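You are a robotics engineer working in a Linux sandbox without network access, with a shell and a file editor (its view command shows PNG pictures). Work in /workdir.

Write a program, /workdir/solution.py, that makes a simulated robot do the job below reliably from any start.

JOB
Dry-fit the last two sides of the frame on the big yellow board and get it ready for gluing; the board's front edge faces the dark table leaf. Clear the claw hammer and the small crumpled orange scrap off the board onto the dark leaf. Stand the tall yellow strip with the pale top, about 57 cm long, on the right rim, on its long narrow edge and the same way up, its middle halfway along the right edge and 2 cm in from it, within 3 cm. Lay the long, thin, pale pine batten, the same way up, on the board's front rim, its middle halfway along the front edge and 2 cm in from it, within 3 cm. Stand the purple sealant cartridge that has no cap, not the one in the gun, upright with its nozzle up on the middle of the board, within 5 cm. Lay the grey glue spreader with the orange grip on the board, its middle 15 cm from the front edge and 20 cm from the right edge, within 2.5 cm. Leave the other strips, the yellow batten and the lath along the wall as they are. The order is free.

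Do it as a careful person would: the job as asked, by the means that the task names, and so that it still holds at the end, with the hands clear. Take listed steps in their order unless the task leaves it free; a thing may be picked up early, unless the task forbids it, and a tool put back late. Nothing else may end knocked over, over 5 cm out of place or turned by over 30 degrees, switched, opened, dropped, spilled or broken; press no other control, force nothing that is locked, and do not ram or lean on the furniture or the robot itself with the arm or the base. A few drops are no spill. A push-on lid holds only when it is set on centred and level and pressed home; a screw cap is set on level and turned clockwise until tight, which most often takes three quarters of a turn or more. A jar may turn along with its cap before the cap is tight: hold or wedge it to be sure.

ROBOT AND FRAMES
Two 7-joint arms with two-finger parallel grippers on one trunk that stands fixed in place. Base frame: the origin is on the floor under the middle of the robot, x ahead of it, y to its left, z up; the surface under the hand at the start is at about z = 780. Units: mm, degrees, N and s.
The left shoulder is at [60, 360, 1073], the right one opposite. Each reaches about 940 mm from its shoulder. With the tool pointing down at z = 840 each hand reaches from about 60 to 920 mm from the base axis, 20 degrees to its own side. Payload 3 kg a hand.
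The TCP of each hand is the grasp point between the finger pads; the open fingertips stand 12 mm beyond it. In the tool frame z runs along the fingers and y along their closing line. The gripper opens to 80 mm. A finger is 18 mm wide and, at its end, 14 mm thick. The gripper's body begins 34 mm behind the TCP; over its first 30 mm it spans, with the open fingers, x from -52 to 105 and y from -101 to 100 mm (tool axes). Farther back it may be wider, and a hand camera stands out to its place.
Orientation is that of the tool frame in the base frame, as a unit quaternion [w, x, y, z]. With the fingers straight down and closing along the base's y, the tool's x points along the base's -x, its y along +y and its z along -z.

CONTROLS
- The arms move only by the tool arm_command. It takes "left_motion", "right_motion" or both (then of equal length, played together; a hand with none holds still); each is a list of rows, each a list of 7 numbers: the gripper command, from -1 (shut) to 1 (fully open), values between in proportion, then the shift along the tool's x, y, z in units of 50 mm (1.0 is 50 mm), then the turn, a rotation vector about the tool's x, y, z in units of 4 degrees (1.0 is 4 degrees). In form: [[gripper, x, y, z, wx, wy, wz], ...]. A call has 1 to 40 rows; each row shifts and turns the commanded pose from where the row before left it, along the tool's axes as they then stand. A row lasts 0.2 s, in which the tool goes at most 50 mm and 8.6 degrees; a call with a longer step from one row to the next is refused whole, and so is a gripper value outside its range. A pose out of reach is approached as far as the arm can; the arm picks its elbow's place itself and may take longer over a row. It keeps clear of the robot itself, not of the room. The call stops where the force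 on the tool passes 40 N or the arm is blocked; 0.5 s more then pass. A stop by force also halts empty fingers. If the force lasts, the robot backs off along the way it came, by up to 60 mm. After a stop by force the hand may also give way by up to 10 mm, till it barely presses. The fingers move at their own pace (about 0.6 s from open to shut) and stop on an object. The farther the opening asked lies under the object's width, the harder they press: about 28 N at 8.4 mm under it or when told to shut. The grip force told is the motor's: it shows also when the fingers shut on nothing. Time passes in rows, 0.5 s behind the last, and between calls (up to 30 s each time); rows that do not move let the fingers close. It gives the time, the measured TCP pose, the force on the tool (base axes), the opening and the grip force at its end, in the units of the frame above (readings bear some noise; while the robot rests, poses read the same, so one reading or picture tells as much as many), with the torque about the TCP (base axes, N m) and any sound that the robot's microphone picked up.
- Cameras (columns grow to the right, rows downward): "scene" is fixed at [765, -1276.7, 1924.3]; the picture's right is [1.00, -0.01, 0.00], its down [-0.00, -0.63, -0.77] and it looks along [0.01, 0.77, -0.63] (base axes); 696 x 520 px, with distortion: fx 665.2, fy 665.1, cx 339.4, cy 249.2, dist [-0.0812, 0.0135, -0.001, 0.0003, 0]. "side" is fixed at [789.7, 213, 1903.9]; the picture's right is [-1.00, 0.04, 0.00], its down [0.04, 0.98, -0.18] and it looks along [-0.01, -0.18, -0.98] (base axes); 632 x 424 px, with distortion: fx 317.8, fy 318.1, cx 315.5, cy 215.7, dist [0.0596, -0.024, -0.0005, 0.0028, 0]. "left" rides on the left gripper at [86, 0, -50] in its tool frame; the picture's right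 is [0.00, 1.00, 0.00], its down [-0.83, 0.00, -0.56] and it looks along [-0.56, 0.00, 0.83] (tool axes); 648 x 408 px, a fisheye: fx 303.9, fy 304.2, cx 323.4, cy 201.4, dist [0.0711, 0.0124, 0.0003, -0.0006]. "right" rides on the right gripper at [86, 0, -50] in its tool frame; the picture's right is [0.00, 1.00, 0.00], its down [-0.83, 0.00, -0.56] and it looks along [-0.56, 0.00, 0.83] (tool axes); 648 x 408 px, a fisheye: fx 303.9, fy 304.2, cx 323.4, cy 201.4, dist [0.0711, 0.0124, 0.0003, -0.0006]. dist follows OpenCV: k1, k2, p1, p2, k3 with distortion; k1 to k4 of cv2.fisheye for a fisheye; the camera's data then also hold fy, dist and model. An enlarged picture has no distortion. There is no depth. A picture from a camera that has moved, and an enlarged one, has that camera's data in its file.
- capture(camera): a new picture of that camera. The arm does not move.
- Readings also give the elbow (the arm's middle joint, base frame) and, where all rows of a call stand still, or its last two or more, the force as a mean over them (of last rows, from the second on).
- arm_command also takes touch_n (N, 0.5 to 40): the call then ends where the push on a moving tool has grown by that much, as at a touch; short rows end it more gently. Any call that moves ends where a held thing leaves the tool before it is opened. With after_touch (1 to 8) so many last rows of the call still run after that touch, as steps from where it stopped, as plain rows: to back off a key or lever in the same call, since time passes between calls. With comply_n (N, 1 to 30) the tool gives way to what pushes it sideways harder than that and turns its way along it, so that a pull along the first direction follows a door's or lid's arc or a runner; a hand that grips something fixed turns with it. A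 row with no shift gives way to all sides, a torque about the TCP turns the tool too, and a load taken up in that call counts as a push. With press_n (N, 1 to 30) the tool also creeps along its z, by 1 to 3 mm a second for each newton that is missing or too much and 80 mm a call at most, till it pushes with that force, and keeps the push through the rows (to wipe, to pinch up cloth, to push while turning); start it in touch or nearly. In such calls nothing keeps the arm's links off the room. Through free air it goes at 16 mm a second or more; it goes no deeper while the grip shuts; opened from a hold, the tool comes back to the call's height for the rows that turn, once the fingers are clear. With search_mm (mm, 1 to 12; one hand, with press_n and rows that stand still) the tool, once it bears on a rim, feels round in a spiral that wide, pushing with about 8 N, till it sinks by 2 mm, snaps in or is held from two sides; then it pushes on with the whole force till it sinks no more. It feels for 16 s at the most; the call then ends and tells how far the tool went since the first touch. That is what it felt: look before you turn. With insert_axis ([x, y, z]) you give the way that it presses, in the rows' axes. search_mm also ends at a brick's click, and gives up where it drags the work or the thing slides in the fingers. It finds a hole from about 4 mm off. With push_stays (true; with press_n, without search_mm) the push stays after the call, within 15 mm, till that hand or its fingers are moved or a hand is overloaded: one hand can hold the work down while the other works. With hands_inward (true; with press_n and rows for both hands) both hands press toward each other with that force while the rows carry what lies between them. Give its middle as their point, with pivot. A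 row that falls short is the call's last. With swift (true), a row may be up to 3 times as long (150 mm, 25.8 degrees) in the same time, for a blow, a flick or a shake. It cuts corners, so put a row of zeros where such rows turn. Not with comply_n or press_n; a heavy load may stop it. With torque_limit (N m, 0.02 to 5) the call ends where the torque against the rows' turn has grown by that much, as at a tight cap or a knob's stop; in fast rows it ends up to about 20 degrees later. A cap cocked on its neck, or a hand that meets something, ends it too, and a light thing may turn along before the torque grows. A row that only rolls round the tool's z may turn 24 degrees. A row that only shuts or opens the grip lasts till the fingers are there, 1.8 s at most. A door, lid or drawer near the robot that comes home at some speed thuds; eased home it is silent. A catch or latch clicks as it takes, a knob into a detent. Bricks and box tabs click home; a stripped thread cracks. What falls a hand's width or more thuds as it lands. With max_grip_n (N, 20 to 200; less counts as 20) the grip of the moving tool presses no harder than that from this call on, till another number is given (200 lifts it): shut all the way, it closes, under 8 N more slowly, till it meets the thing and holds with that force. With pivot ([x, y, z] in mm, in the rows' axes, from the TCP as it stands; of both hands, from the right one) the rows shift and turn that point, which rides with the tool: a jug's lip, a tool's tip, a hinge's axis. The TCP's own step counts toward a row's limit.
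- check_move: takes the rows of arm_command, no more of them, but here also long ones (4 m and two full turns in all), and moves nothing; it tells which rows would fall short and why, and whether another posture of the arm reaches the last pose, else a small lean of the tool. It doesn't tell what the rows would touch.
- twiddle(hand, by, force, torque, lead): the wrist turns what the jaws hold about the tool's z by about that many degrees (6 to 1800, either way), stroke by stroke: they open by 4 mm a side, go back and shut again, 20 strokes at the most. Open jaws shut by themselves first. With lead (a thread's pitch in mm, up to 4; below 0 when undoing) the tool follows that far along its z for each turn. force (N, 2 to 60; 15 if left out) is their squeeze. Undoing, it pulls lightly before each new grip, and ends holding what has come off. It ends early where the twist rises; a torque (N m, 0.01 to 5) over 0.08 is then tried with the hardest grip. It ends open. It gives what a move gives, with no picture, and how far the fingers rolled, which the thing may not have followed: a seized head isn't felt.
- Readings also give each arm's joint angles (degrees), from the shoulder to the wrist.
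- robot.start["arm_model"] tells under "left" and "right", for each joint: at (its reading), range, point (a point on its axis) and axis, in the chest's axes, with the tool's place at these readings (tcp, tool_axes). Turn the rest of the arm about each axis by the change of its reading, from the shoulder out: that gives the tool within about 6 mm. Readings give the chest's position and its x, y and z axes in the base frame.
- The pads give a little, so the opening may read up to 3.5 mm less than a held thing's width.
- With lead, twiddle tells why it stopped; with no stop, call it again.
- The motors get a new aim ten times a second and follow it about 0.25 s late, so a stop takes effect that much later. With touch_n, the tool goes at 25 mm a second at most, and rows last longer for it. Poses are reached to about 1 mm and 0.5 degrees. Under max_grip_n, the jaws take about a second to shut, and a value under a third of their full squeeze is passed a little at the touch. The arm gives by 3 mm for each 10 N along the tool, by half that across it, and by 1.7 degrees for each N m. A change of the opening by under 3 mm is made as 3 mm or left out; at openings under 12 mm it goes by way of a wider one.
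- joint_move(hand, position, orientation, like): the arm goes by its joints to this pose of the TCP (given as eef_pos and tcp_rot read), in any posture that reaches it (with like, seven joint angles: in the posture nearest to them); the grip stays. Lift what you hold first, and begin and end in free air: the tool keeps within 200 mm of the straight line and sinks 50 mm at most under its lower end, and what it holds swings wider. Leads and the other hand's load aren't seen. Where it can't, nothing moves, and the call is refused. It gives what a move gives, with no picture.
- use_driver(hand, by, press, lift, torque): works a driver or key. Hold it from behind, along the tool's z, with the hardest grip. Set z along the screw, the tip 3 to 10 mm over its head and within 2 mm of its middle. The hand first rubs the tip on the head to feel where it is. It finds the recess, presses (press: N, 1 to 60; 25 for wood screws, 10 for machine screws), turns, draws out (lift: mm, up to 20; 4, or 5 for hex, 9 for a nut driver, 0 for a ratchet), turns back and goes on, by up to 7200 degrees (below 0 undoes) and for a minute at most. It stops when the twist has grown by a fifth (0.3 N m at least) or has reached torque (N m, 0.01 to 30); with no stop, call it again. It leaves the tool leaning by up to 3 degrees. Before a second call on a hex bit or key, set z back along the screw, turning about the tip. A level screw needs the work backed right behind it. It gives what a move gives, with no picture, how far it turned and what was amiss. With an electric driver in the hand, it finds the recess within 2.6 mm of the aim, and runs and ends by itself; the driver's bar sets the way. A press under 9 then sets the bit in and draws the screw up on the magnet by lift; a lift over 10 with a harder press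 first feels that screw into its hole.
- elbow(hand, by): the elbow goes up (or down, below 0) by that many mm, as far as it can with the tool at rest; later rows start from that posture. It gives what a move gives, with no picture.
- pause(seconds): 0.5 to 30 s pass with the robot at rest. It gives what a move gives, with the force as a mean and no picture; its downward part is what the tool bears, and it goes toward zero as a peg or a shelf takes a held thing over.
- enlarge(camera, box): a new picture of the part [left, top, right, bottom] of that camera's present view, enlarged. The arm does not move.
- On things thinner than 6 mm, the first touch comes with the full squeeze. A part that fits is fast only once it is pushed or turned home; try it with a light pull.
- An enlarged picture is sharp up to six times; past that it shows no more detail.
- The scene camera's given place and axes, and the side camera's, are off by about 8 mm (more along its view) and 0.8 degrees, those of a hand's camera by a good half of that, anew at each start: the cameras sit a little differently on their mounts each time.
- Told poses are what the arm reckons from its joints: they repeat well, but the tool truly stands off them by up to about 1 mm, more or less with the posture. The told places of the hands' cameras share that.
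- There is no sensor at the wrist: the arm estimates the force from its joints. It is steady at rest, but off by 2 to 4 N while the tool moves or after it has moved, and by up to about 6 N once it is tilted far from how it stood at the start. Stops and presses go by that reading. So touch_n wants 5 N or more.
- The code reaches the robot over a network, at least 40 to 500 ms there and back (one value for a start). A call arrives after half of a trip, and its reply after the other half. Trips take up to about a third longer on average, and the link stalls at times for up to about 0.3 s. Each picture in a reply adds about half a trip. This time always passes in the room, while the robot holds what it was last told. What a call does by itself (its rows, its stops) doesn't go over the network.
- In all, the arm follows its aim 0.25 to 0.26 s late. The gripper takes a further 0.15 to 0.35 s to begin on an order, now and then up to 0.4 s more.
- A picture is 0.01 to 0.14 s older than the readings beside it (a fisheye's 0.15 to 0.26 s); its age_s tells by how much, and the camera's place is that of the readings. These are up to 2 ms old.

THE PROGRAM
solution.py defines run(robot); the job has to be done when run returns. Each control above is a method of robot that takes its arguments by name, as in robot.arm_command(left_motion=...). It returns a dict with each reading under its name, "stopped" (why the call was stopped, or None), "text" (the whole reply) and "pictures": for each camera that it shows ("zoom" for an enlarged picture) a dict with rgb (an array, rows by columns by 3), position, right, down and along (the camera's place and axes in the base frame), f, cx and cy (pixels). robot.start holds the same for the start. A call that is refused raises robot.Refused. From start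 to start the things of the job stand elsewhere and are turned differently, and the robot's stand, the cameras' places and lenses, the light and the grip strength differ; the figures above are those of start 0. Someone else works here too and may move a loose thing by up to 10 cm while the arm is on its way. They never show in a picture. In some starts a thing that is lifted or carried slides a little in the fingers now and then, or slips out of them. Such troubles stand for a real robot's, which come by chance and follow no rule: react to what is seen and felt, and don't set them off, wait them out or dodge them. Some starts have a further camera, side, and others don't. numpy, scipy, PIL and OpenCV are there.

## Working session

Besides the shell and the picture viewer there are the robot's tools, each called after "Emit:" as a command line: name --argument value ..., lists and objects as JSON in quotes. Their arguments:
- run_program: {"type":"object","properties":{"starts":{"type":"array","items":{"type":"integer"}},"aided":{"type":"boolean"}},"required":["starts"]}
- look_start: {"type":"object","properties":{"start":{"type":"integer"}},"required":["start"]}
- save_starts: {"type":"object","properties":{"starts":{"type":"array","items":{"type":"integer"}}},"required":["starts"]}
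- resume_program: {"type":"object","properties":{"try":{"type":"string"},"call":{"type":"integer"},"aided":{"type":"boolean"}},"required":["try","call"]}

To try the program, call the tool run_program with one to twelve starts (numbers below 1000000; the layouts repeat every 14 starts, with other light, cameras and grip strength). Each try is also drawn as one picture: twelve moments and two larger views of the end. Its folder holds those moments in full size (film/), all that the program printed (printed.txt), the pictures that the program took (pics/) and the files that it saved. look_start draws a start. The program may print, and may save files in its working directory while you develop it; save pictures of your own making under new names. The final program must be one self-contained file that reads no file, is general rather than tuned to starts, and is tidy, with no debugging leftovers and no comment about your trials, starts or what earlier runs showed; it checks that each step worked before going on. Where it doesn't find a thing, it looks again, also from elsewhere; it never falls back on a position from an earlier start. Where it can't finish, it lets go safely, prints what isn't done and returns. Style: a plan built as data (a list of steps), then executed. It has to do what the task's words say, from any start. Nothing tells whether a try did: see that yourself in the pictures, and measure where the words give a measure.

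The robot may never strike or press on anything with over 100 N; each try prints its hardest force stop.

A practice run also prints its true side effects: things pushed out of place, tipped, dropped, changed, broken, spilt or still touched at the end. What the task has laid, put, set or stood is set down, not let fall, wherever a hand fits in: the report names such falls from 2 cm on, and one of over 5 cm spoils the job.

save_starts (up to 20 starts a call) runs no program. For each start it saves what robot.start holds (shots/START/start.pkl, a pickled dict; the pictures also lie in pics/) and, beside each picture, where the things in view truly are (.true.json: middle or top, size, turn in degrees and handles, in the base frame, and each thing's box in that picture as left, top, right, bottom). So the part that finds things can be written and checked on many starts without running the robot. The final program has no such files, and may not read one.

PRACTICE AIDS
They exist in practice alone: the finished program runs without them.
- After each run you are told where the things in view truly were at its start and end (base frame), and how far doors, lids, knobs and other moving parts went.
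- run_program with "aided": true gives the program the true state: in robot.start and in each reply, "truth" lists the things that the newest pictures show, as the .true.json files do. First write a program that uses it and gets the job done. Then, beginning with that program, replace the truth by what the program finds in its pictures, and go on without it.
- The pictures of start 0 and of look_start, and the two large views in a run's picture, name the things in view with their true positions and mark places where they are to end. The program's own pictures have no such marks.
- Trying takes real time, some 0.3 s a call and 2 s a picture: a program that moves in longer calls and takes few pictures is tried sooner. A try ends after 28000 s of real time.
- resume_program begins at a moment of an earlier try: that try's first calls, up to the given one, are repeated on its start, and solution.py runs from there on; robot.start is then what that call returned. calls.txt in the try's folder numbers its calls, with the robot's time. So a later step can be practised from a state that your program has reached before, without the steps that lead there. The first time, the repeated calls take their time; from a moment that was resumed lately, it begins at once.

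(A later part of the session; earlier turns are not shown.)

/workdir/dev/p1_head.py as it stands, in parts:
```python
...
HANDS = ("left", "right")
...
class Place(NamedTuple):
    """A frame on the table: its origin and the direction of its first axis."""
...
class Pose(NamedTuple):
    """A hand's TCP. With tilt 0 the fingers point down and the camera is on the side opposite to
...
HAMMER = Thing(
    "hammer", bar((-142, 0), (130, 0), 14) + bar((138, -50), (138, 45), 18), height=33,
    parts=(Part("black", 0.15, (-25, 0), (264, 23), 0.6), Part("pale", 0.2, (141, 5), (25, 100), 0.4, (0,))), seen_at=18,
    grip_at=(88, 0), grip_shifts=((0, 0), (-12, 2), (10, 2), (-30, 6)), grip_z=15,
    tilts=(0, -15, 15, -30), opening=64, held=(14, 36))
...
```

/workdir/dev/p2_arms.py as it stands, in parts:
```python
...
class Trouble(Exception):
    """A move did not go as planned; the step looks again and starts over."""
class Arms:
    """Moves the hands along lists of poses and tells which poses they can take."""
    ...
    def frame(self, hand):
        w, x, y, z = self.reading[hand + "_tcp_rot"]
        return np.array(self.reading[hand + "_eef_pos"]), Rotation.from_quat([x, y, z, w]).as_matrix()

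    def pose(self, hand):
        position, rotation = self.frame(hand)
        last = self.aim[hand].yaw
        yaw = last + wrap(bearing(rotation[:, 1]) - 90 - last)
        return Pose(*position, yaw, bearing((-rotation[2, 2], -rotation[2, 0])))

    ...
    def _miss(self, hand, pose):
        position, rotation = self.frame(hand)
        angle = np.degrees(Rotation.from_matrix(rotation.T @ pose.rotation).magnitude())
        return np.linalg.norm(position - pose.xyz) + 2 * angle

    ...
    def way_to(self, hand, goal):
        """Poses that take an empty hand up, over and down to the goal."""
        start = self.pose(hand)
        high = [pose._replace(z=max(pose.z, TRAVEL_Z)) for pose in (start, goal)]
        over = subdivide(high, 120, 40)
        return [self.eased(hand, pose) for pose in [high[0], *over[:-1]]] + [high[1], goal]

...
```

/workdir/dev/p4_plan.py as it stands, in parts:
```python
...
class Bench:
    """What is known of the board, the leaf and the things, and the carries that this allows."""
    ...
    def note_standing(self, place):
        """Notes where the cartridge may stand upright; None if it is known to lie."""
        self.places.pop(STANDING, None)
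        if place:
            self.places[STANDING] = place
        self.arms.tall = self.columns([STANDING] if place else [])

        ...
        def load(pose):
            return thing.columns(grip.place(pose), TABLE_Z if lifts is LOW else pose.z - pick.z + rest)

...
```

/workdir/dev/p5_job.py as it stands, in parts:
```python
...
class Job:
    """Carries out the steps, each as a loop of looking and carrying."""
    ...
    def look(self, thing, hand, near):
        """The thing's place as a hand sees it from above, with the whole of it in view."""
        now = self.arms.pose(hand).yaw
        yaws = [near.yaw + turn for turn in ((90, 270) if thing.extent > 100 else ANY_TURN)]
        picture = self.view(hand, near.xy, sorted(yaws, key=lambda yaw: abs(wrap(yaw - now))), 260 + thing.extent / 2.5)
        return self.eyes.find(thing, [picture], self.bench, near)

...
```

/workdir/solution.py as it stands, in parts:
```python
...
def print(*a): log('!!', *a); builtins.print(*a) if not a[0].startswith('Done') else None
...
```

```bash
cd /workdir; cat dev/p4_plan.py
```

```text
# ---------------------------------------------------------------- choosing a carry

LOW, OVER, HIGH = (10,), (36, 54), (75, 125)     # lifts above the board; a low carry goes around all things
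ROOM = 15.0                                      # between a carried thing and the others
FREE_ROOM = [   # back, right and left bounds in the board's frame of what is free of clutter
    (-FRONT, RIGHT + 5, -RIGHT - 5), (100, RIGHT - 45, 0), (FRONT - 25, RIGHT - 190, np.inf)]


class Grip(NamedTuple):
    point: tuple       # in the thing's frame
    turn: float        # of the hand against the thing
    tilt: float

    def place(self, pose):
        """Where a thing is that a hand at this pose holds so."""
        return Place(pose.x, pose.y, pose.yaw - self.turn).at(*-self.point)


class Carry(NamedTuple):
    cost: float
    hand: str
    grip: Grip
    pick: Pose
    put: Pose
    target: Place
    route: tuple = ()  # from the lifted thing to above its target
    away: tuple = ()   # of the open hand afterwards

    @property
    def upright(self):
        return self.put.tilt > 60

    def aimed(self, place, planned):
        """The same carry, begun on a thing that lies a little off the place it was planned for."""
        place = place._replace(yaw=planned.yaw + wrap(place.yaw - planned.yaw, 180))
        shift = place.to_base(self.grip.point) - planned.to_base(self.grip.point)
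        pick, lifted = (pose.shifted(*shift) for pose in (self.pick, self.route[0]))
        return self._replace(pick=pick, route=[lifted, *self.route[1:]])


class Bench:
    """What is known of the board, the leaf and the things, and the carries that this allows."""

    def __init__(self, arms, board, leaf_edge):
        self.arms, self.board, self.leaf_edge = arms, board, leaf_edge
        self.places = {}
        self.refused = []       # hands and poses that the robot has found out of reach
        self.fitted_side = np.array([(*board.to_base((u, v)), radius, TABLE_Z + 60)
                                     for u, v, radius in bar((FRONT + 10, 12 - RIGHT), (-FRONT, 12 - RIGHT), 12)])

    def note_standing(self, place):
        """Notes where the cartridge may stand upright; None if it is known to lie."""
        self.places.pop(STANDING, None)
        if place:
            self.places[STANDING] = place
        self.arms.tall = self.columns([STANDING] if place else [])

    def support(self, xy):
        u, v = self.board.to_own(xy)
        return BOARD_Z if abs(u) < -FRONT and abs(v) < -RIGHT else TABLE_Z

    def on_leaf(self, thing, place, margin):
        columns = thing.columns(place, 0)
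        u = self.board.to_own(columns[:, :2])[:, 0] - (self.leaf_edge - LEAF_WIDTH / 2)
        return (np.abs(u) + columns[:, 2]).max() < LEAF_WIDTH / 2 - margin

    def meets(self, thing, place, goal):
        if isinstance(goal, OnLeaf):
            return self.on_leaf(thing, place, 3)
        if isinstance(goal, Upright):
            return False
        aligned = goal.turn is None or abs(wrap(place.yaw - self.board.yaw - goal.turn, 180)) < 2.5
        return aligned and np.linalg.norm(place.xy - self.board.to_base(goal[:2])) < goal.within

    def may_hold(self, thing, xy):
        """Whether the thing's middle can be at these points: over the board, the leaf or the bench
        between them, and for the tools also close beside the board's right edge."""
        u, v = np.moveaxis(self.board.to_own(xy), -1, 0)
        aside = {CARTRIDGE: 230, SPREADER: 300, SCRAP: 10}.get(thing, 100)
        on_leaf = (u < self.leaf_edge) & (u > self.leaf_edge - LEAF_WIDTH)
        return on_leaf | ((u >= self.leaf_edge) & (u < -FRONT) & (v > RIGHT - aside) & (v < -RIGHT - 30))

    def columns(self, things):
        places = [(thing, self.places[thing]) for thing in things]
        return np.vstack([np.zeros((0, 4))]
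                         + [thing.columns(place, self.support(place.xy) + thing.height) for thing, place in places])

    def obstacles(self, but):
        return np.vstack([self.fitted_side, self.columns([thing for thing in self.places if thing is not but])])

    def beyond(self, columns):
        """How far columns reach out of the free room."""
        (u, v), radius = self.board.to_own(columns[:, :2]).T, columns[:, 2]
        beside = radius + np.min([np.max([u - back, right - v, v - left], 0) for back, right, left in FREE_ROOM], 0)
        beside = np.where(columns[:, 3] > TABLE_Z + 115, 0, beside)
        return max(beside.max(), (u + radius + FRONT).max(), (190 - columns[:, 0]).max(), 0)

    def hand_at(self, thing, place, grip):
        xy = place.to_base(grip.point)
        cosine, sine = heading(abs(grip.tilt))
        height = max(thing.grip_z, 12 * cosine + 8 * sine + 1.5)
        return Pose(*xy, self.support(place.xy) + height, place.yaw + grip.turn, grip.tilt)

    def windings(self, hand, pose, slack):
        """The pose in each winding that the arm can take; none near a pose that was refused."""
        misses = [np.linalg.norm(pose.xyz - bad.xyz) + abs(wrap(pose.yaw - bad.yaw)) + 3 * abs(pose.tilt - bad.tilt)
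                  for other, bad in self.refused if other == hand]
        return self.arms.windings(hand, pose, slack) if min(misses, default=np.inf) > 20 else []

    def free(self, thing, spots):
        others = self.obstacles(thing)
        return [(place, cost) for place, cost in spots if gap(thing.columns(place, TABLE_Z), others) > 35]

    def in_the_way(self, thing, goal):
        """The other things that lie where this one is to go."""
        if isinstance(goal, OnLeaf):
            return []
        room = thing.columns(self.board.at(goal.u, goal.v, getattr(goal, "turn", 0) or 0), TABLE_Z)
        if isinstance(goal, Upright):
            room = np.array([[*self.board.to_base(goal[:2]), CARTRIDGE_RADIUS, TABLE_Z]])
        return [other for other, place in self.places.items()
                if other is not thing and gap(room, other.columns(place, BOARD_Z + 50)) < ROOM + 5]

    def leaf_spots(self, thing, goal):
        middle = self.board.to_own((self.board.x, goal.y))[1]
        spots = [(self.board.at(self.leaf_edge - LEAF_WIDTH / 2 + du, middle + dv, turn), abs(du) / 25 + abs(dv) / 30)
                 for du in (0, -40, 40) for dv in (0, -60, 60, -130, 130, 220) for turn in goal.turns]
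        return self.free(thing, [(place, cost) for place, cost in spots if self.on_leaf(thing, place, 15)])

    def relay_spots(self, thing):
        """Free places between the two arms, each with how much worse it is than the best."""
        middle = self.board.to_own((self.board.x, 0))[1]
        spots = [(self.board.at(u, middle + dv, turn + flip), abs(u + 100) / 40 + abs(dv) / 40)
                 for u in (-20, -60, -100, -140) for dv in range(-60, 181, 40)
                 for turn in range(-15, 91, 15) for flip in range(0, thing.period, 180)]
        inside = [(place, cost) for place, cost in spots if not self.beyond(thing.columns(place, TABLE_Z))]
        return self.free(thing, inside) + self.leaf_spots(thing, OnLeaf(100, (90, 270)))

    def targets(self, thing, goal, hand):
        """Places that would meet the goal, each with how much worse it is than the best."""
        if isinstance(goal, Place):
            return [(goal._replace(yaw=goal.yaw + turn), 0) for turn in range(0, 360, int(thing.period))]
        if isinstance(goal, OnLeaf):
            return self.leaf_spots(thing, goal)
        if isinstance(goal, OnBoard):
            turns = ANY_TURN if goal.turn is None else (goal.turn, goal.turn + 180)
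            return [(self.board.at(goal.u, goal.v, turn), 0) for turn in turns]
        middle = self.board.to_base(goal[:2])
        out = self.arms.outward(hand, middle)
        return [(Place(*(middle - back * heading(out)), out - SIDE[hand] * aside), abs(aside - 45) / 5)
                for aside in (45, 55, 35) for back in (140, 190) if SIDE[hand] * middle[1] > 0]

    def picks(self, thing, place):
        """The grips that a hand can take on the thing at that place: (cost, hand, grip, pose)."""
        others, picks = self.obstacles(thing), []
        for hand, (shift, cost), skew, flip, tilt in itertools.product(
                HANDS, thing.grip_shifts, thing.skews, (0, 180), thing.tilts):
            grip = Grip(thing.grip_at + shift * heading(skew), skew + flip,
                        -tilt if thing is CARTRIDGE and flip else tilt)
            for pose in self.windings(hand, self.hand_at(thing, place, grip), 0):
                room = gap(self.arms.columns(hand, pose, thing.opening), others)
                if room > -6:
                    picks.append((cost + abs(tilt) / 8 + abs(skew) / 8 + max(0, 8 - room) + self.strain(hand, pose)
                                  + abs(pose.yaw - self.arms.aim[hand].yaw) / 200, hand, grip, pose))
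        return sorted(picks, key=lambda pick: pick[0])

    def strain(self, hand, pose):
        return max(0, 20 - self.arms.posture(hand, pose)[1]) * 0.4

    def options(self, thing, picks, goal, most):
        """The best pairs of a pick and a put, as carries without a route."""
        others, options = self.obstacles(thing), []
        targets = {hand: self.targets(thing, goal, hand) for hand in HANDS}
        pairs = [(cost + worse + abs(wrap(target.yaw + grip.turn - pick.yaw)) / 90, hand, grip, pick, target)
                 for cost, hand, grip, pick in picks for target, worse in targets[hand]
                 if not (isinstance(goal, Upright) and grip.turn)]
        for cost, hand, grip, pick, target in sorted(pairs, key=lambda pair: pair[0]):
            for put in self.windings(hand, self.hand_at(thing, target, grip), 5):
                if isinstance(goal, Upright) or gap(self.arms.columns(hand, put, thing.opening), others) > 3:
                    swing = max(0, abs(put.yaw - pick.yaw) - 180) / 20
                    options.append(Carry(cost + swing + self.strain(hand, put), hand, grip, pick, put, target))
            if len(options) >= most:
                break
        return sorted(options, key=lambda option: option.cost)

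    def choose(self, thing, goal):
        """The best carry to the goal or to a spot from which the goal is easier; None if there is none."""
        place = self.places[thing]
        u, v = self.board.to_own(place.xy)
        if thing is CARTRIDGE and v < RIGHT and u > -20:
            return self.drawing(place)
        picks = self.picks(thing, place)
        for lifts in ([LOW], [LOW, OVER, HIGH]) if thing is STRIP else ([LOW, OVER, HIGH],):
            carry = self.direct_or_relayed(thing, picks, goal, lifts)
            if carry:
                return carry
        return None

    def direct_or_relayed(self, thing, picks, goal, lifts):
        place = self.places[thing]
        direct = self.routed(thing, place, goal, self.options(thing, picks, goal, 40), lifts)
        if direct and direct.cost < max(8, picks[0][0] + 6):
            return direct
        relays = []
        for spot, cost in sorted(self.relay_spots(thing), key=lambda spot: spot[1]):
            there = np.linalg.norm(spot.xy - place.xy) > 40 and self.options(thing, picks, spot, 8)
            onward = there and self.options(thing, self.picks(thing, spot), goal, 8)
            if onward:
                relays.append((cost + there[0].cost + onward[0].cost, spot, there, onward))
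            if len(relays) >= 24:
                break
        for cost, spot, there, onward in sorted(relays, key=lambda relay: relay[0]):
            if direct and direct.cost < cost + 4:
                break
            carry = self.routed(thing, spot, goal, onward, lifts) and self.routed(thing, place, spot, there, lifts)
            if carry:
                return carry
        return direct

    def drawing(self, place):
        """Slides the cartridge by its front end out of the clutter beside the board."""
        target = place.at(85, 0)
        for hand, flip, tilt in itertools.product(HANDS[::-1], (180, 0), (0, 8, 15)):
            grip = Grip(np.array([86.0, 0.0]), flip, tilt)
            for pick in self.windings(hand, self.hand_at(CARTRIDGE, place, grip), 15):
                put = pick.shifted(*(target.xy - place.xy))
                if self.windings(hand, put, 15):
                    route = [pick.shifted(dz=3), put.shifted(dz=3)]
                    return Carry(0, hand, grip, pick, put, target, route, [put.shifted(dz=70)])
        return None

    def routed(self, thing, place, goal, options, lifts):
        """The first of the options that has a clear route, a low one if there is any."""
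        for heights, carry in itertools.product(lifts, options):
            route = self.route(thing, place, carry, heights)
            if route:
                carry = carry._replace(route=route, away=[carry.put.shifted(dz=70)])
                carry = self.raised(carry, goal) if isinstance(goal, Upright) else carry
                if carry:
                    return carry
        return None

    def route(self, thing, place, carry, lifts):
        """The lowest clear way between the two poses of the hand that holds the thing."""
        hand, grip, pick = carry.hand, carry.grip, carry.pick
        others, rest = self.obstacles(thing), self.support(place.xy)

        def load(pose):
            return thing.columns(grip.place(pose), TABLE_Z if lifts is LOW else pose.z - pick.z + rest)

        def holder(pose):
            return self.arms.columns(hand, pose, 40)

        def keeps_room(body, poses):
            start, end = (gaps(body(pose), others) - 1 for pose in (poses[0], poses[-1]))
            room = np.minimum(start, np.clip(end, ROOM / 2, ROOM))
            return all((gaps(body(pose), others) >= room).all() for pose in poses)

        def clear(route):
            poses = [route[0], *subdivide(route, 20, 4)]
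            reach = max(self.beyond(load(route[0])), self.beyond(load(route[-1]))) + 1
            return (keeps_room(load, poses) and all(self.beyond(load(pose)) <= reach for pose in poses)
                    and keeps_room(holder, poses) and all(self.arms.can_take(hand, pose, 0) for pose in poses[::-2]))

        inward = unit(self.board.xy - pick.xyz[:2]) * (6 if self.beyond(load(pick)) > 0 else 0)
        for lift in lifts:
            z = pick.z - rest + BOARD_Z + lift
            first, last = pick.shifted(*inward)._replace(z=z), carry.put._replace(z=z)
            for between in self.detours(first, last):
                if clear([first, *between, last]):
                    return [first, *between, last]
        return None

    def detours(self, first, last):
        """Lists of poses to go by: none, or by a lane along the board's front or over the board."""
        yield []
        (_, v0), (_, v1) = self.board.to_own([first[:2], last[:2]])
        inside = np.clip(v0, -200, 200)
        for u in (FRONT - 90, FRONT - 150, FRONT - 30, FRONT + 120):
            for vs in ([v0], [v1], [inside], [v0, v1], [inside, v1]):
                for yaw in (first.yaw, last.yaw):
                    yield [Pose(*self.board.to_base((u, v)), first.z, turn, first.tilt)
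                           for v, turn in zip(vs, (yaw, last.yaw))]

    def raised(self, carry, goal):
        """The carry, ended by swinging the cartridge upright with its base kept low over the board."""
        lying, below = carry.route[-1], carry.grip.point[0] - CARTRIDGE_BASE
        ahead = heading(lying.yaw)
        spot = self.board.to_base(goal[:2]) - (CARTRIDGE.grip_z - CARTRIDGE_RADIUS) * ahead
        base, swing = lying.shifted(dz=-CARTRIDGE.grip_z).xyz, []
        for angle in range(15, 91, 15):
            cosine, sine = heading(angle)
            x, y, z = base + ((*spot, BOARD_Z + 22) - base) * angle / 90
            swing.append(Pose(x, y, z + below * sine + CARTRIDGE.grip_z * cosine, lying.yaw, lying.tilt + angle))
        put = swing[-1].shifted(dz=-22)
        away = [put.shifted(*(-60 * ahead), 12), put.shifted(*(-170 * ahead), 60)]
        others = self.obstacles(CARTRIDGE)
        if all(self.arms.can_take(carry.hand, pose) and gap(self.arms.columns(carry.hand, pose, 80), others) > 5
               for pose in [*swing, put, *away]):
            return carry._replace(route=carry.route + swing, put=put, away=away)
        return None
```

```bash
cd /workdir; cat dev/p5_job.py; cat dev/p6_debug.py; cat dev/sum.sh; cat dev/fk.sh; ls runs
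```

```text
# ---------------------------------------------------------------- doing the job

OVERVIEWS = [   # hand, point of the board's frame, turn of the hand, height of the camera
    [("left", (-320, -200), 0, 360), ("left", (0, 80), 180, 470),
     ("right", (-320, -380), 0, 360), ("right", (0, -300), 180, 470)],
    [("right", (-400, -680), 0, 400), ("right", (-120, -380), 180, 400),
     ("left", (-120, -100), 180, 400), ("left", (-380, 380), 0, 400)],
]


class Job:
    """Carries out the steps, each as a loop of looking and carrying."""
    TRIES = 12

    def __init__(self, robot):
        self.arms = Arms(robot)
        self.eyes = Eyes(robot, self.arms)
        self.bench = None

    def view(self, hand, xy, yaws, height):
        """Takes the hand's camera over a point, as near as it gets, and a picture from there."""
        arms = self.arms
        xy = np.array([xy[0], SIDE[hand] * max(SIDE[hand] * xy[1], -230)])
        out, now = heading(arms.outward(hand, xy)), arms.pose(hand).yaw
        for back, yaw in itertools.product((0, 40, 80, 130, 190, 260, -40, -80, -130), yaws):
            tilt = -30 + max(bearing((height, back * out @ heading(yaw))), -10)
            pose = Pose(*(xy - back * out), TABLE_Z + height, yaw, tilt)
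            poses = arms.windings(hand, pose.shifted(*(-pose.rotation @ CAMERA_IN_TOOL)), 15)
            if poses and arms.passes(hand, poses[0]):
                with contextlib.suppress(Trouble):      # a picture from short of that pose serves too
                    arms.travel(hand, min(poses, key=lambda pose: abs(pose.yaw - now)))
                break
        return self.eyes.picture(hand)

    def overview(self, board, views):
        return [self.view(hand, board.to_base(point), [board.yaw + turn], height) for hand, point, turn, height in views]

    def survey(self):
        """Finds the board, the leaf and the things."""
        ahead = Place(750, 0, 0)
        guess = rough_board(self.eyes.fixed_pictures(), ahead, 500) or ahead
        for _ in range(4):
            pictures = self.overview(guess, OVERVIEWS[0])
            board = rough_board(pictures, guess, 250)
            if board and np.linalg.norm(board.xy - guess.xy) < 60:
                break
            guess = board or rough_board(self.eyes.fixed_pictures(), ahead, 500) or ahead
        if not board:
            raise Trouble("the board was not found")
        self.bench = Bench(self.arms, *self.eyes.measure(pictures, board))
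        for thing in THINGS:
            place = self.eyes.find(thing, pictures, self.bench)
            if place:
                self.bench.places[thing] = place
        for thing in THINGS:
            if thing not in self.bench.places:
                self.locate(thing)

    def look(self, thing, hand, near):
        """The thing's place as a hand sees it from above, with the whole of it in view."""
        now = self.arms.pose(hand).yaw
        yaws = [near.yaw + turn for turn in ((90, 270) if thing.extent > 100 else ANY_TURN)]
        picture = self.view(hand, near.xy, sorted(yaws, key=lambda yaw: abs(wrap(yaw - now))), 260 + thing.extent / 2.5)
        return self.eyes.find(thing, [picture], self.bench, near)

    def locate(self, thing):
        """Finds the thing anew: around its last place, by either hand, and then all over the bench."""
        bench = self.bench
        last, place = bench.places.pop(thing, None), None
        for hand in self.arms.nearest_first(last.xy) if last else ():
            place = place or self.look(thing, hand, last)
        for views in OVERVIEWS:
            place = place or self.eyes.find(thing, self.overview(bench.board, views), bench)
        if place and not (last and np.linalg.norm(place.xy - last.xy) < 30):
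            place = self.look(thing, self.arms.nearest_first(place.xy)[0], place) or place
        if place:
            bench.places[thing] = place
            if thing is CARTRIDGE:
                bench.note_standing(None)
        return place

    def achieve(self, step):
        """Brings the step's thing to its goal; returns whether it was seen there."""
        thing, goal, bench = step.thing, step.goal, self.bench
        doubted = None
        bench.refused.clear()
        for _ in range(self.TRIES):
            place = self.locate(thing)
            if not place or bench.meets(thing, place, goal):
                return bool(place)
            if not all(self.achieve(Step("make room", other, OnLeaf(bench.places[other].y, ANY_TURN)))
                       for other in bench.in_the_way(thing, goal)):
                return False
            carry = self.plan(thing, goal)
            if not carry:
                return False
            try:
                close = self.eyes.still_at(thing, self.eyes.picture(carry.hand), bench, place)
                if not close and not (doubted and np.linalg.norm(doubted.xy - place.xy) < 10):
                    doubted = place
                    continue
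                doubted = None
                self.carry_out(thing, carry.aimed(close, place) if close else carry)
                if carry.upright and self.eyes.standing(self.eyes.picture(carry.hand), carry.put.xyz[:2], goal.within):
                    del bench.places[thing]
                    return True
            except Trouble as trouble:
                print(f"Trying again to {step.text}: {trouble}.")
                self.let_go(carry.hand)
        return False

    def plan(self, thing, goal):
        """The best carry that the robot itself finds in reach; the hand is left above its pick."""
        arms, bench = self.arms, self.bench
        for _ in range(self.TRIES):
            carry = bench.choose(thing, goal)
            if not carry:
                break
            hand, doubtful = carry.hand, carry.pick
            with contextlib.suppress(Trouble):
                arms.travel(hand, arms.eased(hand, carry.pick.shifted(dz=100)))
                if arms.confirms(hand, [carry.pick, *carry.route, carry.put, *carry.away]):
                    return carry
                if arms.confirms(hand, [carry.pick, carry.route[0]]):
                    doubtful = bench.hand_at(thing, carry.target, carry.grip)
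            bench.refused.append((hand, doubtful))
        return None

    def holds(self, hand, thing):
        return self.arms.opening[hand] == 0 and thing.held[0] < self.arms.width(hand) < thing.held[1]

    def carry_out(self, thing, carry):
        """Picks the thing up and sets it down at its target, or back where it was if the way is barred."""
        arms, hand = self.arms, carry.hand
        self.pick_up(thing, hand, carry.pick)
        try:
            for poses, step in ((carry.route[:1], 8), (carry.route[1:], 20)):
                arms.go(hand, *poses, step=step, turn=4)
                if not self.holds(hand, thing):
                    raise Trouble(f"the {thing.name} slipped")
            if not self.lower(thing, hand, carry.put) and carry.upright:
                raise Trouble("the cartridge's base did not meet the board")
        except Trouble:
            if self.holds(hand, thing):
                way = subdivide([carry.pick, *carry.route], 20, 4)
                arms.move(hand, *way[arms.nearest(hand, way)::-1], step=20, turn=4)
                self.lower(thing, hand, carry.pick)
                self.release(hand)
            else:
                self.bench.places[thing] = carry.grip.place(arms.pose(hand))
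            raise
        self.release(hand)
        self.bench.places[thing] = carry.target
        if carry.upright:
            self.bench.note_standing(Place(carry.put.x, carry.put.y, 0))
            arms.grip(hand, 80)
        arms.go(hand, *carry.away, step=25)

    def pick_up(self, thing, hand, pick):
        arms = self.arms
        arms.opening[hand] = thing.opening
        arms.go(hand, pick.shifted(dz=min(thing.height + 5, 35)), step=15)
        arms.move(hand, pick, step=3.5, touch_n=8)
        if arms.pose(hand).z > pick.z + 5:
            raise Trouble("the fingers met something")
        arms.grip(hand, 0)
        if not self.holds(hand, thing):
            raise Trouble(f"the fingers missed the {thing.name}")

    def lower(self, thing, hand, pose):
        """Lowers the thing to the pose and a little beyond; returns whether it was felt to bear."""
        arms = self.arms
        for _ in range(4):
            before = arms.pose(hand).z
            touched = arms.move(hand, pose.shifted(dz=0 if thing is SCRAP else -18), step=2.5, touch_n=7)
            if not pose.z + 4 < arms.pose(hand).z < before - 2:
                break
        return bool(touched)

    def release(self, hand):
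        """Eases the fingers off a thing."""
        held = self.arms.width(hand)
        self.arms.grip(hand, held + 7)
        self.arms.grip(hand, held + 24)

    def let_go(self, hand):
        """Lowers whatever the hand still holds till it bears, opens the hand and lifts it clear."""
        arms = self.arms
        with contextlib.suppress(Trouble):
            if arms.opening[hand] == 0 and arms.width(hand) > 5:
                arms.move(hand, arms.pose(hand)._replace(z=TABLE_Z), step=2.5, touch_n=7)
            arms.grip(hand, max(arms.opening[hand], arms.width(hand) + 24))
            arms.move(hand, arms.pose(hand).shifted(dz=70), step=20)


def run(robot):
    job, done = Job(robot), {step.text: False for step in PLAN}
    try:
        job.survey()
        for step in PLAN:
            done[step.text] = False
            done[step.text] = job.achieve(step)
    except Trouble as trouble:
        print(f"Stopped: {trouble}.")
    for hand in HANDS:
        with contextlib.suppress(Trouble):
            job.arms.park(hand)
    for text, worked in done.items():
        print(f"{'Done' if worked else 'NOT DONE'}: {text}.")


import pickle, builtins, time
LOG = open('log.txt', 'w'); PICS = []; CALLS = []; CUR = {}
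def log(*a): builtins.print(*a, file=LOG, flush=True)
def print(*a): log('!!', *a); builtins.print(*a) if not a[0].startswith('Done') else None
def rr(p): return None if p is None else [round(float(v), 1) if i == 2 and len(p) == 3 else int(round(v)) for i, v in enumerate(p)]
def own(b, p): return None if p is None else rr([*b.board.to_own(p.xy), wrap(p.yaw - b.board.yaw)])
def hook(cls, name):
    def deco(g):
        f = getattr(cls, name); setattr(cls, name, lambda self, *a, **k: g(f, self, *a, **k))
    return deco
@hook(Picture, '__init__')
def _(f, self, shot, cam):
    f(self, shot, cam); self.index = len(PICS); PICS.append(dict(shot, camera=cam, index=len(PICS)))
for nm in ('shape', 'creases', 'match'):
    def mk(nm):
        @hook(Search, nm)
        def _(f, self, *a):
            r = f(self, *a); CUR[nm] = r; return r
    mk(nm)
@hook(Eyes, 'measure')
def _(f, self, P, b):
    r = f(self, P, b); CUR['calib'] = tuple(r[0]), r[1], self.corrections
    log('board', rr(b), rr(r[0]), r[1], {k: np.round(v, 1).tolist() for k, v in self.corrections.items()}); return r
@hook(Eyes, 'find')
def _(f, self, thing, P, bench, near=None):
    r = f(self, thing, P, bench, near); sc = CUR['shape' if thing.parts else 'creases'][0]
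    CALLS.append((thing.name, [p.index for p in P], {k.name: tuple(v) for k, v in bench.places.items()}, near and tuple(near), r and tuple(r)))
    off = '' if not (r and near) else 'off %s' % rr([*near.to_own(r.xy), wrap(r.yaw - near.yaw, thing.period)])
    log('  find', thing.name, [p.index for p in P], P[0].camera[0], '%.2f' % sc, own(bench, r), off); return r
@hook(Eyes, 'still_at')
def _(f, self, thing, P, bench, place):
    r = f(self, thing, P, bench, place)
    if thing.extent >= 100:
        sc, q = CUR['match']; log('  still', thing.name, P.index, '%.2f' % sc, rr([*place.to_own(q.xy), wrap(q.yaw - place.yaw)]), '' if r else 'MOVED')
    elif not r: log('  MOVED')
    return r
@hook(Eyes, 'standing')
def _(f, self, P, *a):
    r = f(self, P, *a); log('  standing', P.index, r); return r
@hook(Arms, '_command')
def _(f, self, hand, rows, **k):
    w0 = self.width(hand); r = f(self, hand, rows, **k); R = self.reading
    extra = [l for l in R['text'].split('\n') if 'sound' in l.lower() or 'heard' in l.lower()]
    touch = r and 'as much as was asked' in r
    if (r and not touch) or extra or (self.opening[hand] == 0 and w0 < 49 and abs(self.width(hand) - w0) > 1.5 and any(any(x[1:]) for x in rows)):
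        log('    t=%.0f' % R['time_s'], hand, rr(self.pose(hand)), 'w', w0, self.width(hand), R[hand + '_contact_force'], (r or '')[:160], extra)
    return r
@hook(Arms, 'confirms')
def _(f, self, *a):
    r = f(self, *a)
    if not r: log('  UNCONFIRMED')
    return r
@hook(Job, 'achieve')
def _(f, self, step):
    log(step.text, self.arms.reading['time_s']); return f(self, step)
@hook(Job, 'carry_out')
def _(f, self, thing, c):
    log('  carry', round(c.cost, 1), c.hand, rr(c.pick), len(c.route), round(c.route[0].z - c.pick.z), rr(c.put)); return f(self, thing, c)
@hook(Job, 'pick_up')
def _(f, self, thing, hand, pick):
    try: return f(self, thing, hand, pick)
    finally: log('    picked dz %.1f w' % (self.arms.pose(hand).z - pick.z), self.arms.width(hand), self.arms.reading[hand + '_grip_force'])
@hook(Job, 'lower')
def _(f, self, thing, hand, pose):
    w = self.arms.width(hand); r = f(self, thing, hand, pose)
    log('    put dz %.1f w' % (self.arms.pose(hand).z - pose.z), w, r); return r
@hook(Arms, '_command')
def _(f, self, hand, rows, **k):
    r = f(self, hand, rows, **k); J = self.reading[hand + '_joint angles']
    if abs(J[2]) > 60: log('    t=%.0f twist' % self.reading['time_s'], hand, rr(self.pose(hand)), rr(J))
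    return r
@hook(Arms, 'park')
def _(f, self, hand):
    r = f(self, hand)
    if 'pictures' not in self.reading or not self.reading['pictures']: log('    park', hand, rr(self.reading[hand + '_joint angles'])) if 0 else None
    return r
_run = run
def run(robot):
    try: _run(robot)
    finally: pickle.dump((PICS, CALLS, CUR.get('calib')), open('seen.pkl', 'wb'))
NAMES = {'hammer': 'claw hammer', 'scrap': 'creased film scrap', 'strip': 'yellow frame strip', 'batten': 'thin pine batten', 'cartridge': 'sealant cartridge', 'spreader': 'plastic glue spreader'}
LASTP = {}
@hook(Job, 'pick_up')
def _(f, self, thing, hand, pick):
    CUR['held'] = thing; CUR['rel'] = None; return f(self, thing, hand, pick)
@hook(Arms, '_command')
def _(f, self, hand, rows, **k):
    r = f(self, hand, rows, **k); R = self.reading
    for t in R.get('truth', []):
        if 'centre' not in t or t['name'] not in NAMES.values(): continue
        if self.opening[hand] == 0 and t['name'] == NAMES[CUR['held'].name]:
            p, rot = self.frame(hand); rel = (np.array(t['centre']) - p) @ rot
            if CUR['rel'] is not None and np.abs(rel - CUR['rel']).max() > 2:
                log('    t=%.0f SLID' % R['time_s'], rr(rel - CUR['rel']), 'tilt', t.get('tilt'), 'z', t['centre'][2], 'w', self.width(hand), len(rows))
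            CUR['rel'] = rel
        elif t['name'] in LASTP and np.abs(np.subtract(t['centre'], LASTP[t['name']])).max() > 4:
            log('    t=%.0f SHIFTED' % R['time_s'], t['name'], np.subtract(t['centre'], LASTP[t['name']]).tolist(), t.get('yaw'), t.get('tilt'))
        LASTP[t['name']] = t['centre']
    return r
# condensed log: troubles, moved things, low scores, odd puts
for d in "$@"; do echo "== $d"; awk '/^!! Done/{next} /^!!|MOVED|UNCONF|t=|standing|None/{print; next} /find/{ n=split($0,a,"] "); split(a[2],b," "); if (b[2]+0<0.27) {print; next}; if (match($0,/off \[.*\]/)) { split(substr($0,RSTART+5,RLENGTH-6),o,", "); if (o[1]^2+o[2]^2>196 || o[3]^2>144) print } } /put dz/{ if ($3^2>36) print }' /workdir/runs/$d/log.txt | cut -c1-${W:-150}; done
cd /workdir/dev; (python fake.py 0 1 2 3 4 5 6 > /tmp/f1.txt 2>&1 &  python fake.py 7 8 9 10 11 12 13 > /tmp/f2.txt 2>&1; wait); cat /tmp/f1.txt /tmp/f2.txt | sed -E 's/\[[^]]*\]//g; s/Place.*//; s/ [0-4]\.[0-9]s//' | tr -d "'(),"| awk '/^start/{printf "\n%s:",$2; next}{printf " | %s",$0}' | tr -s ' ' | sed 's/cartridge/car/g; s/hammer/ham/; s/spreader/spr/g; s/right/R/g; s/left/L/g; s/ off / o/g; s/| car relay 0.0 R 2 3 o85//'
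003_start7
004_start0
005_start0
006_start0
007_start0
008_start0
009_start0
009_start1
010_start0
010_start2
010_start3
010_start4
011_start11
011_start15
011_start22
011_start5
011_start7
012_start100
012_start101
013_start102
013_start103
013_start104
013_start105
014_start102
014_start105
015_start106
015_start107
015_start108
015_start109
016_start110
016_start111
016_start113
016_start119
017_start119
018_start119
019_start120
019_start121
019_start122
019_start123
019_start124
019_start133
```

```bash
cd /workdir; tail -32 runs/019_start124/log.txt | cut -c1-170; tail -32 runs/019_start124/calls.txt | cut -c1-200
```

```text
lay the batten on the front rim 471.5
  find batten [35] l 0.62 [-238, 1, 90.4] off [0, -3, 0.0]
stand the strip on the right rim 474.8
  find strip [36] l 0.46 [12, -374, 0.4] off [1, 1, -0.4]
lay the spreader on the board 479.6
  find spreader [37] l 0.52 [-109, -202, -180.0] off [0, -3, 1.7]
stand the cartridge on the middle of the board 483.6
  find cartridge [38] l 0.51 [-483, -160, -89.0] off [0, 0, 0.0]
  still cartridge 39 0.47 [8, -2, 0.0] 
  carry 0.9 left [337, 68, 807, -89, 0] 8 40 [818, 264, 924, -52, 90]
    picked dz 0.4 w 45.1 44.9
    put dz -0.6 w 45.1 True
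  standing 40 True
clear the scrap onto the leaf 524.6
  find scrap [41] l 0.44 [-444, 433, -86.0] off [-2, -1, -0.1]
clear the hammer onto the leaf 529.9
  find hammer [42] l 0.11 None 
  find hammer [43] r 0.33 [-452, 158, 88.0] off [1, -1, 1.2]
lay the batten on the front rim 540.0
  find batten [44] l 0.62 [-239, -2, 90.4] off [-3, 1, 0.0]
stand the strip on the right rim 551.6
  find strip [45] l 0.48 [6, -374, 0.4] off [-6, 0, 0.0]
lay the spreader on the board 556.4
  find spreader [46] l 0.52 [-110, -201, -180.0] off [1, -1, 0.0]
!! Done: clear the hammer onto the leaf.
!! Done: take the cartridge away from the right rim.
!! Done: set the strip aside, so that it and the batten need not cross.
!! Done: clear the scrap onto the leaf.
!! Done: lay the batten on the front rim.
!! Done: stand the strip on the right rim.
!! Done: lay the spreader on the board.
!! Done: stand the cartridge on the middle of the board.
190 487.7 s arm_command
191 487.7 s capture
192 494.7 s arm_command
193 494.7 s check_move
194 494.8 s capture
195 496.6 s arm_command
196 499.5 s arm_command
197 501.1 s arm_command
198 502.8 s arm_command
199 509.4 s arm_command
200 514.5 s arm_command
201 517.8 s arm_command
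202 519.4 s arm_command
203 520.7 s arm_command
204 522.2 s arm_command
205 524.6 s arm_command
206 524.6 s capture
207 529.9 s arm_command
208 529.9 s capture
209 530.0 s capture
210 537.1 s arm_command
211 540.0 s arm_command
212 540.1 s capture
213 546.3 s arm_command
214 548.2 s joint_move
215 551.6 s arm_command
216 551.6 s capture
217 556.4 s arm_command
218 556.5 s capture
219 561.0 s arm_command
220 561.0 s capture
221 566.0 s arm_command
```

```bash
cd /workdir; cp solution.py /tmp/sol_keep.py; cat > /tmp/probe.py <<'E'

def run(robot):
    arms = Arms(robot)
    R = robot.start
    for h in HANDS:
        print(h, R[h+'_joint angles'], arms.pose(h), np.round(arms.frame(h)[1], 3).tolist())
        p = arms.pose(h); print(' miss', arms._miss(h, p))
    print(R['text'])
E
cat dev/p1_head.py dev/p2_arms.py /tmp/probe.py > solution.py
```

```text
(no output)
```

Emit:
resume_program --try "019_start124" --call 207

```text
start 124: the program ran to its end; ended at 530 s after 0 calls; force stops 0; side effects: none; picture: runs/020_start124/film.png
truly, at the start (base frame, mm): claw hammer middle [733.0, 167.0, 798.0], turned -129.0 degrees; dark table leaf top [379.0, 300.0, 780.0], turned -90.0 degrees; creased film scrap middle [895.0, 260.0, 789.0], its own corners [[875.0, 273.0, 784.0], [889.0, 237.0, 784.0], [915.0, 247.0, 784.0], [902.0, 283.0, 784.0]], 82% lying open; yellow frame strip middle [849.0, 308.0, 810.0], turned 176.0 degrees; right rim strip on the yellow board top [822.0, -118.0, 784.0], turned -90.0 degrees; thin pine batten middle [859.0, 47.0, 797.0], turned -157.0 degrees; front rim on the yellow board top [583.0, 260.0, 784.0], turned -90.0 degrees; sealant cartridge middle [805.0, -173.0, 803.0], turned -94.0 degrees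; yellow board top [823.0, 260.0, 784.0], turned -90.0 degrees; plastic glue spreader middle [440.0, -22.0, 787.0], turned 176.0 degrees; red nozzle cap middle [566.0, -324.0, 808.0], turned -180.0 degrees; washer middle [825.0, -285.0, 827.0], turned -90.0 degrees; washer middle [849.0, -255.0, 827.0], turned -90.0 degrees; nut middle [835.0, -330.0, 830.0], turned -70.0 degrees; desk stand drawer middle [850.0, -302.0, 798.0], slid to 0.0 (shut 0.0, open 100.0); wing nut middle [868.0, -346.0, 836.0], turned -30.0 degrees
truly, at the end (base frame, mm): claw hammer middle [381.0, 416.0, 794.0], turned 90.0 degrees; dark table leaf top [379.0, 300.0, 780.0], turned -90.0 degrees; creased film scrap middle [375.0, 691.0, 786.0], its own corners [[374.0, 677.0, 780.0], [380.0, 678.0, 781.0], [378.0, 706.0, 780.0], [370.0, 704.0, 780.0]], 21% lying open; yellow frame strip middle [829.0, -116.0, 804.0], turned 1.0 degrees; right rim strip on the yellow board top [823.0, -118.0, 784.0], turned -90.0 degrees; thin pine batten middle [581.0, 261.0, 791.0], turned -90.0 degrees; front rim on the yellow board top [583.0, 260.0, 784.0], turned -90.0 degrees; sealant cartridge middle [822.0, 260.0, 941.0], turned 52.0 degrees; yellow board top [823.0, 260.0, 784.0], turned -90.0 degrees; plastic glue spreader middle [714.0, 59.0, 791.0], turned -179.0 degrees; gun trigger middle [501.0, -650.0, 800.0], turned to -0.0 degrees (shut 0.0, open 26.0); caulking gun middle [517.0, -568.0, 802.0], turned 90.0 degrees; short chipboard strip middle [653.0, 673.0, 808.0], turned 180.0 degrees; gun push rod middle [567.0, -700.0, 809.0], slid to 0.0 (shut -40.0, open 150.0); gun release tab middle [582.0, -708.0, 811.0], turned to -0.0 degrees (shut 0.0, open 18.0); loaded sealant cartridge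 middle [567.0, -476.0, 808.0], turned -180.0 degrees
truly, parts that move: desk stand drawer slides from 0 (shut) to 100 (open) mm: 0 at the start, 0 to 0 on the way, 0 at the end; gun trigger turns from 0 (shut) to 26 (open) degrees: -0 at the start, -0 to -0 on the way, -0 at the end; gun push rod slides from -40 (shut) to 150 (open) mm: 0 at the start, 0 to 0 on the way, 0 at the end; gun release tab turns from 0 (shut) to 18 (open) degrees: -0 at the start, -0 to -0 on the way, -0 at the end; left clip handle turns from 0 (shut) to 142 (open) degrees: 0 at the start, 0 to 0 on the way, 0 at the end; right clip handle turns from 0 (shut) to 142 (open) degrees: 0 at the start, 0 to 0 on the way, 0 at the end; first started nail slides from 0 (shut) to 21 (open) mm: 0 at the start, 0 to 0 on the way, 0 at the end
left [-34.3, -5.3, 2.5, 143.3, -40.2, 50.9, -58.7] Pose(x=np.float64(401.5), y=np.float64(652.6), z=np.float64(963.8), yaw=-55.328224242666366, tilt=-30.35728926095206) [[-0.494, 0.822, -0.282], [0.707, 0.569, 0.42], [0.505, 0.008, -0.863]]
 miss 0.9322372153825618
right [-11.2, -20.3, -28.7, 139.7, -11.1, 58.7, 27.2] Pose(x=np.float64(389.4), y=np.float64(-650.3), z=np.float64(1057.5), yaw=-59.84500745101538, tilt=-0.01500121805504697) [[-0.502, 0.865, 0.004], [0.865, 0.502, 0.002], [0.0, 0.004, -1.0]]
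 miss 0.5114121700141617
time_s: 529.9
left_eef_pos: [401.5, 652.6, 963.8]
left_tcp_rot: [-0.23, 0.447, 0.855, 0.125]
left_contact_force: [0.6, -0.6, -0.4]
left_ft_torque: [-0.21, 0.19, 0.03]
left_width: 80.1
left_grip_force: 0.0
left_joint angles: [-34.3, -5.3, 2.5, 143.3, -40.2, 50.9, -58.7]
left_elbow: [106.1, 386.9, 1395.0]
right_eef_pos: [389.4, -650.3, 1057.5]
right_tcp_rot: [0.001, 0.499, 0.867, 0.002]
right_contact_force: [0.6, -2.2, 0.3]
right_ft_torque: [0.39, -0.04, -0.03]
right_width: 80.1
right_grip_force: 0.1
right_joint angles: [-11.2, -20.3, -28.7, 139.7, -11.1, 58.7, 27.2]
right_elbow: [10.8, -391.1, 1394.0]
left joints allow a turn about the tool's z of: [150.0, -180.0]
chest position: [-0.1, 0.1, 1073.0]
chest axes: [[1.0, 0.0, 0.0], [0.0, 1.0, 0.0], [0.0, 0.0, 1.0]]
```

```bash
cd /workdir; python - <<'E'
import pickle
P,C,cal=pickle.load(open('runs/019_start124/seen.pkl','rb'))
print(cal[0],cal[1]); 
for c in C[-7:-3]: print(c[0],c[1],c[3]); 
print(C[-5][2])
E
cat > /tmp/probe.py <<'E'

def run(robot):
    job = Job(robot); arms = job.arms
    arms.aim['left'] = Pose(0,0,0,-55,0); arms.aim['right'] = Pose(0,0,0,-60,0)
    job.bench = Bench(arms, Place(823,260,0), -315)
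    job.bench.note_standing(Place(818,264,0))
    t0 = Trouble.__init__
    def ini(self, *a): print('TROUBLE', a); t0(self, *a)
    Trouble.__init__ = ini
    tr = arms.travel
    def travel(h, g): print('travel', h, np.round(g)); print([np.round(p).tolist() for p in arms.way_to(h, g)]); tr(h, g)
    arms.travel = travel
    print(job.look(HAMMER, 'left', Place(372, 418, 88)))
E
cat dev/p1_head.py dev/p2_arms.py dev/p3_eyes.py dev/p4_plan.py dev/p5_job.py /tmp/probe.py > solution.py
```

```text
(np.float64(820.5424079435305), np.float64(261.05641241719417), np.float64(0.3416103294289763)) -314.5
cartridge [38] (np.float64(338.490096382614), np.float64(98.0262253782751), np.float64(271.29194898000657))
scrap [41] (np.float64(372.98819408363835), np.float64(693.7213717929758), np.float64(94.3947414329446))
hammer [42] (np.float64(366.2861706956364), np.float64(414.92489411797436), np.float64(807.1093430498365))
hammer [43] (np.float64(366.2861706956364), np.float64(414.92489411797436), np.float64(807.1093430498365))
{'batten': (np.float64(582.0607351346908), np.float64(260.9593262595487), np.float64(90.76428411272221)), 'strip': (np.float64(834.752376267236), np.float64(-113.21022780001744), np.float64(0.7336340839921713)), 'spreader': (np.float64(712.4779299440468), np.float64(58.84696359158686), np.float64(180.341610329429)), 'cartridge': (np.float64(818.407808376366), np.float64(263.8301255760952), 0), 'scrap': (np.float64(374.1451247005808), np.float64(691.4114022955507), np.float64(274.30781211165555))}
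```

Emit:
resume_program --try "019_start124" --call 207

```text
start 124: the program ran to its end; ended at 533 s after 2 calls; force stops 0; side effects: none; picture: runs/021_start124/film.png
truly, at the start (base frame, mm): claw hammer middle [733.0, 167.0, 798.0], turned -129.0 degrees; dark table leaf top [379.0, 300.0, 780.0], turned -90.0 degrees; creased film scrap middle [895.0, 260.0, 789.0], its own corners [[875.0, 273.0, 784.0], [889.0, 237.0, 784.0], [915.0, 247.0, 784.0], [902.0, 283.0, 784.0]], 82% lying open; yellow frame strip middle [849.0, 308.0, 810.0], turned 176.0 degrees; right rim strip on the yellow board top [822.0, -118.0, 784.0], turned -90.0 degrees; thin pine batten middle [859.0, 47.0, 797.0], turned -157.0 degrees; front rim on the yellow board top [583.0, 260.0, 784.0], turned -90.0 degrees; sealant cartridge middle [805.0, -173.0, 803.0], turned -94.0 degrees; yellow board top [823.0, 260.0, 784.0], turned -90.0 degrees; plastic glue spreader middle [440.0, -22.0, 787.0], turned 176.0 degrees; red nozzle cap middle [566.0, -324.0, 808.0], turned -180.0 degrees; washer middle [825.0, -285.0, 827.0], turned -90.0 degrees; washer middle [849.0, -255.0, 827.0], turned -90.0 degrees; nut middle [835.0, -330.0, 830.0], turned -70.0 degrees; desk stand drawer middle [850.0, -302.0, 798.0], slid to 0.0 (shut 0.0, open 100.0); wing nut middle [868.0, -346.0, 836.0], turned -30.0 degrees
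truly, at the end (base frame, mm): claw hammer middle [381.0, 416.0, 794.0], turned 90.0 degrees; dark table leaf top [379.0, 300.0, 780.0], turned -90.0 degrees; creased film scrap middle [375.0, 691.0, 786.0], its own corners [[374.0, 677.0, 780.0], [380.0, 678.0, 781.0], [378.0, 706.0, 780.0], [370.0, 704.0, 780.0]], 21% lying open; yellow frame strip middle [829.0, -116.0, 804.0], turned 1.0 degrees; right rim strip on the yellow board top [823.0, -118.0, 784.0], turned -90.0 degrees; thin pine batten middle [581.0, 261.0, 791.0], turned -90.0 degrees; front rim on the yellow board top [583.0, 260.0, 784.0], turned -90.0 degrees; sealant cartridge middle [822.0, 260.0, 941.0], turned 52.0 degrees; yellow board top [823.0, 260.0, 784.0], turned -90.0 degrees; plastic glue spreader middle [714.0, 59.0, 791.0], turned -179.0 degrees; gun trigger middle [501.0, -650.0, 800.0], turned to -0.0 degrees (shut 0.0, open 26.0); caulking gun middle [517.0, -568.0, 802.0], turned 90.0 degrees; gun push rod middle [567.0, -700.0, 809.0], slid to 0.0 (shut -40.0, open 150.0); gun release tab middle [582.0, -708.0, 811.0], turned to -0.0 degrees (shut 0.0, open 18.0); loaded sealant cartridge middle [567.0, -476.0, 808.0], turned -180.0 degrees; short chipboard strip middle [653.0, 673.0, 808.0], turned 180.0 degrees
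truly, parts that move: desk stand drawer slides from 0 (shut) to 100 (open) mm: 0 at the start, 0 to 0 on the way, 0 at the end; gun trigger turns from 0 (shut) to 26 (open) degrees: -0 at the start, -0 to -0 on the way, -0 at the end; gun push rod slides from -40 (shut) to 150 (open) mm: 0 at the start, 0 to 0 on the way, 0 at the end; gun release tab turns from 0 (shut) to 18 (open) degrees: -0 at the start, -0 to -0 on the way, -0 at the end
travel left [ 421.  416. 1020.   -2.  -30.]
[[402.0, 653.0, 964.0, -55.0, -30.0], [408.0, 574.0, 982.0, -38.0, -30.0], [415.0, 495.0, 1001.0, -20.0, -30.0], [421.0, 416.0, 1020.0, -2.0, -30.0], [421.0, 416.0, 1020.0, -2.0, -30.0]]
Place(x=np.float64(361.85682302661615), y=np.float64(411.4528034916104), yaw=np.float64(446.6837691772416))
```

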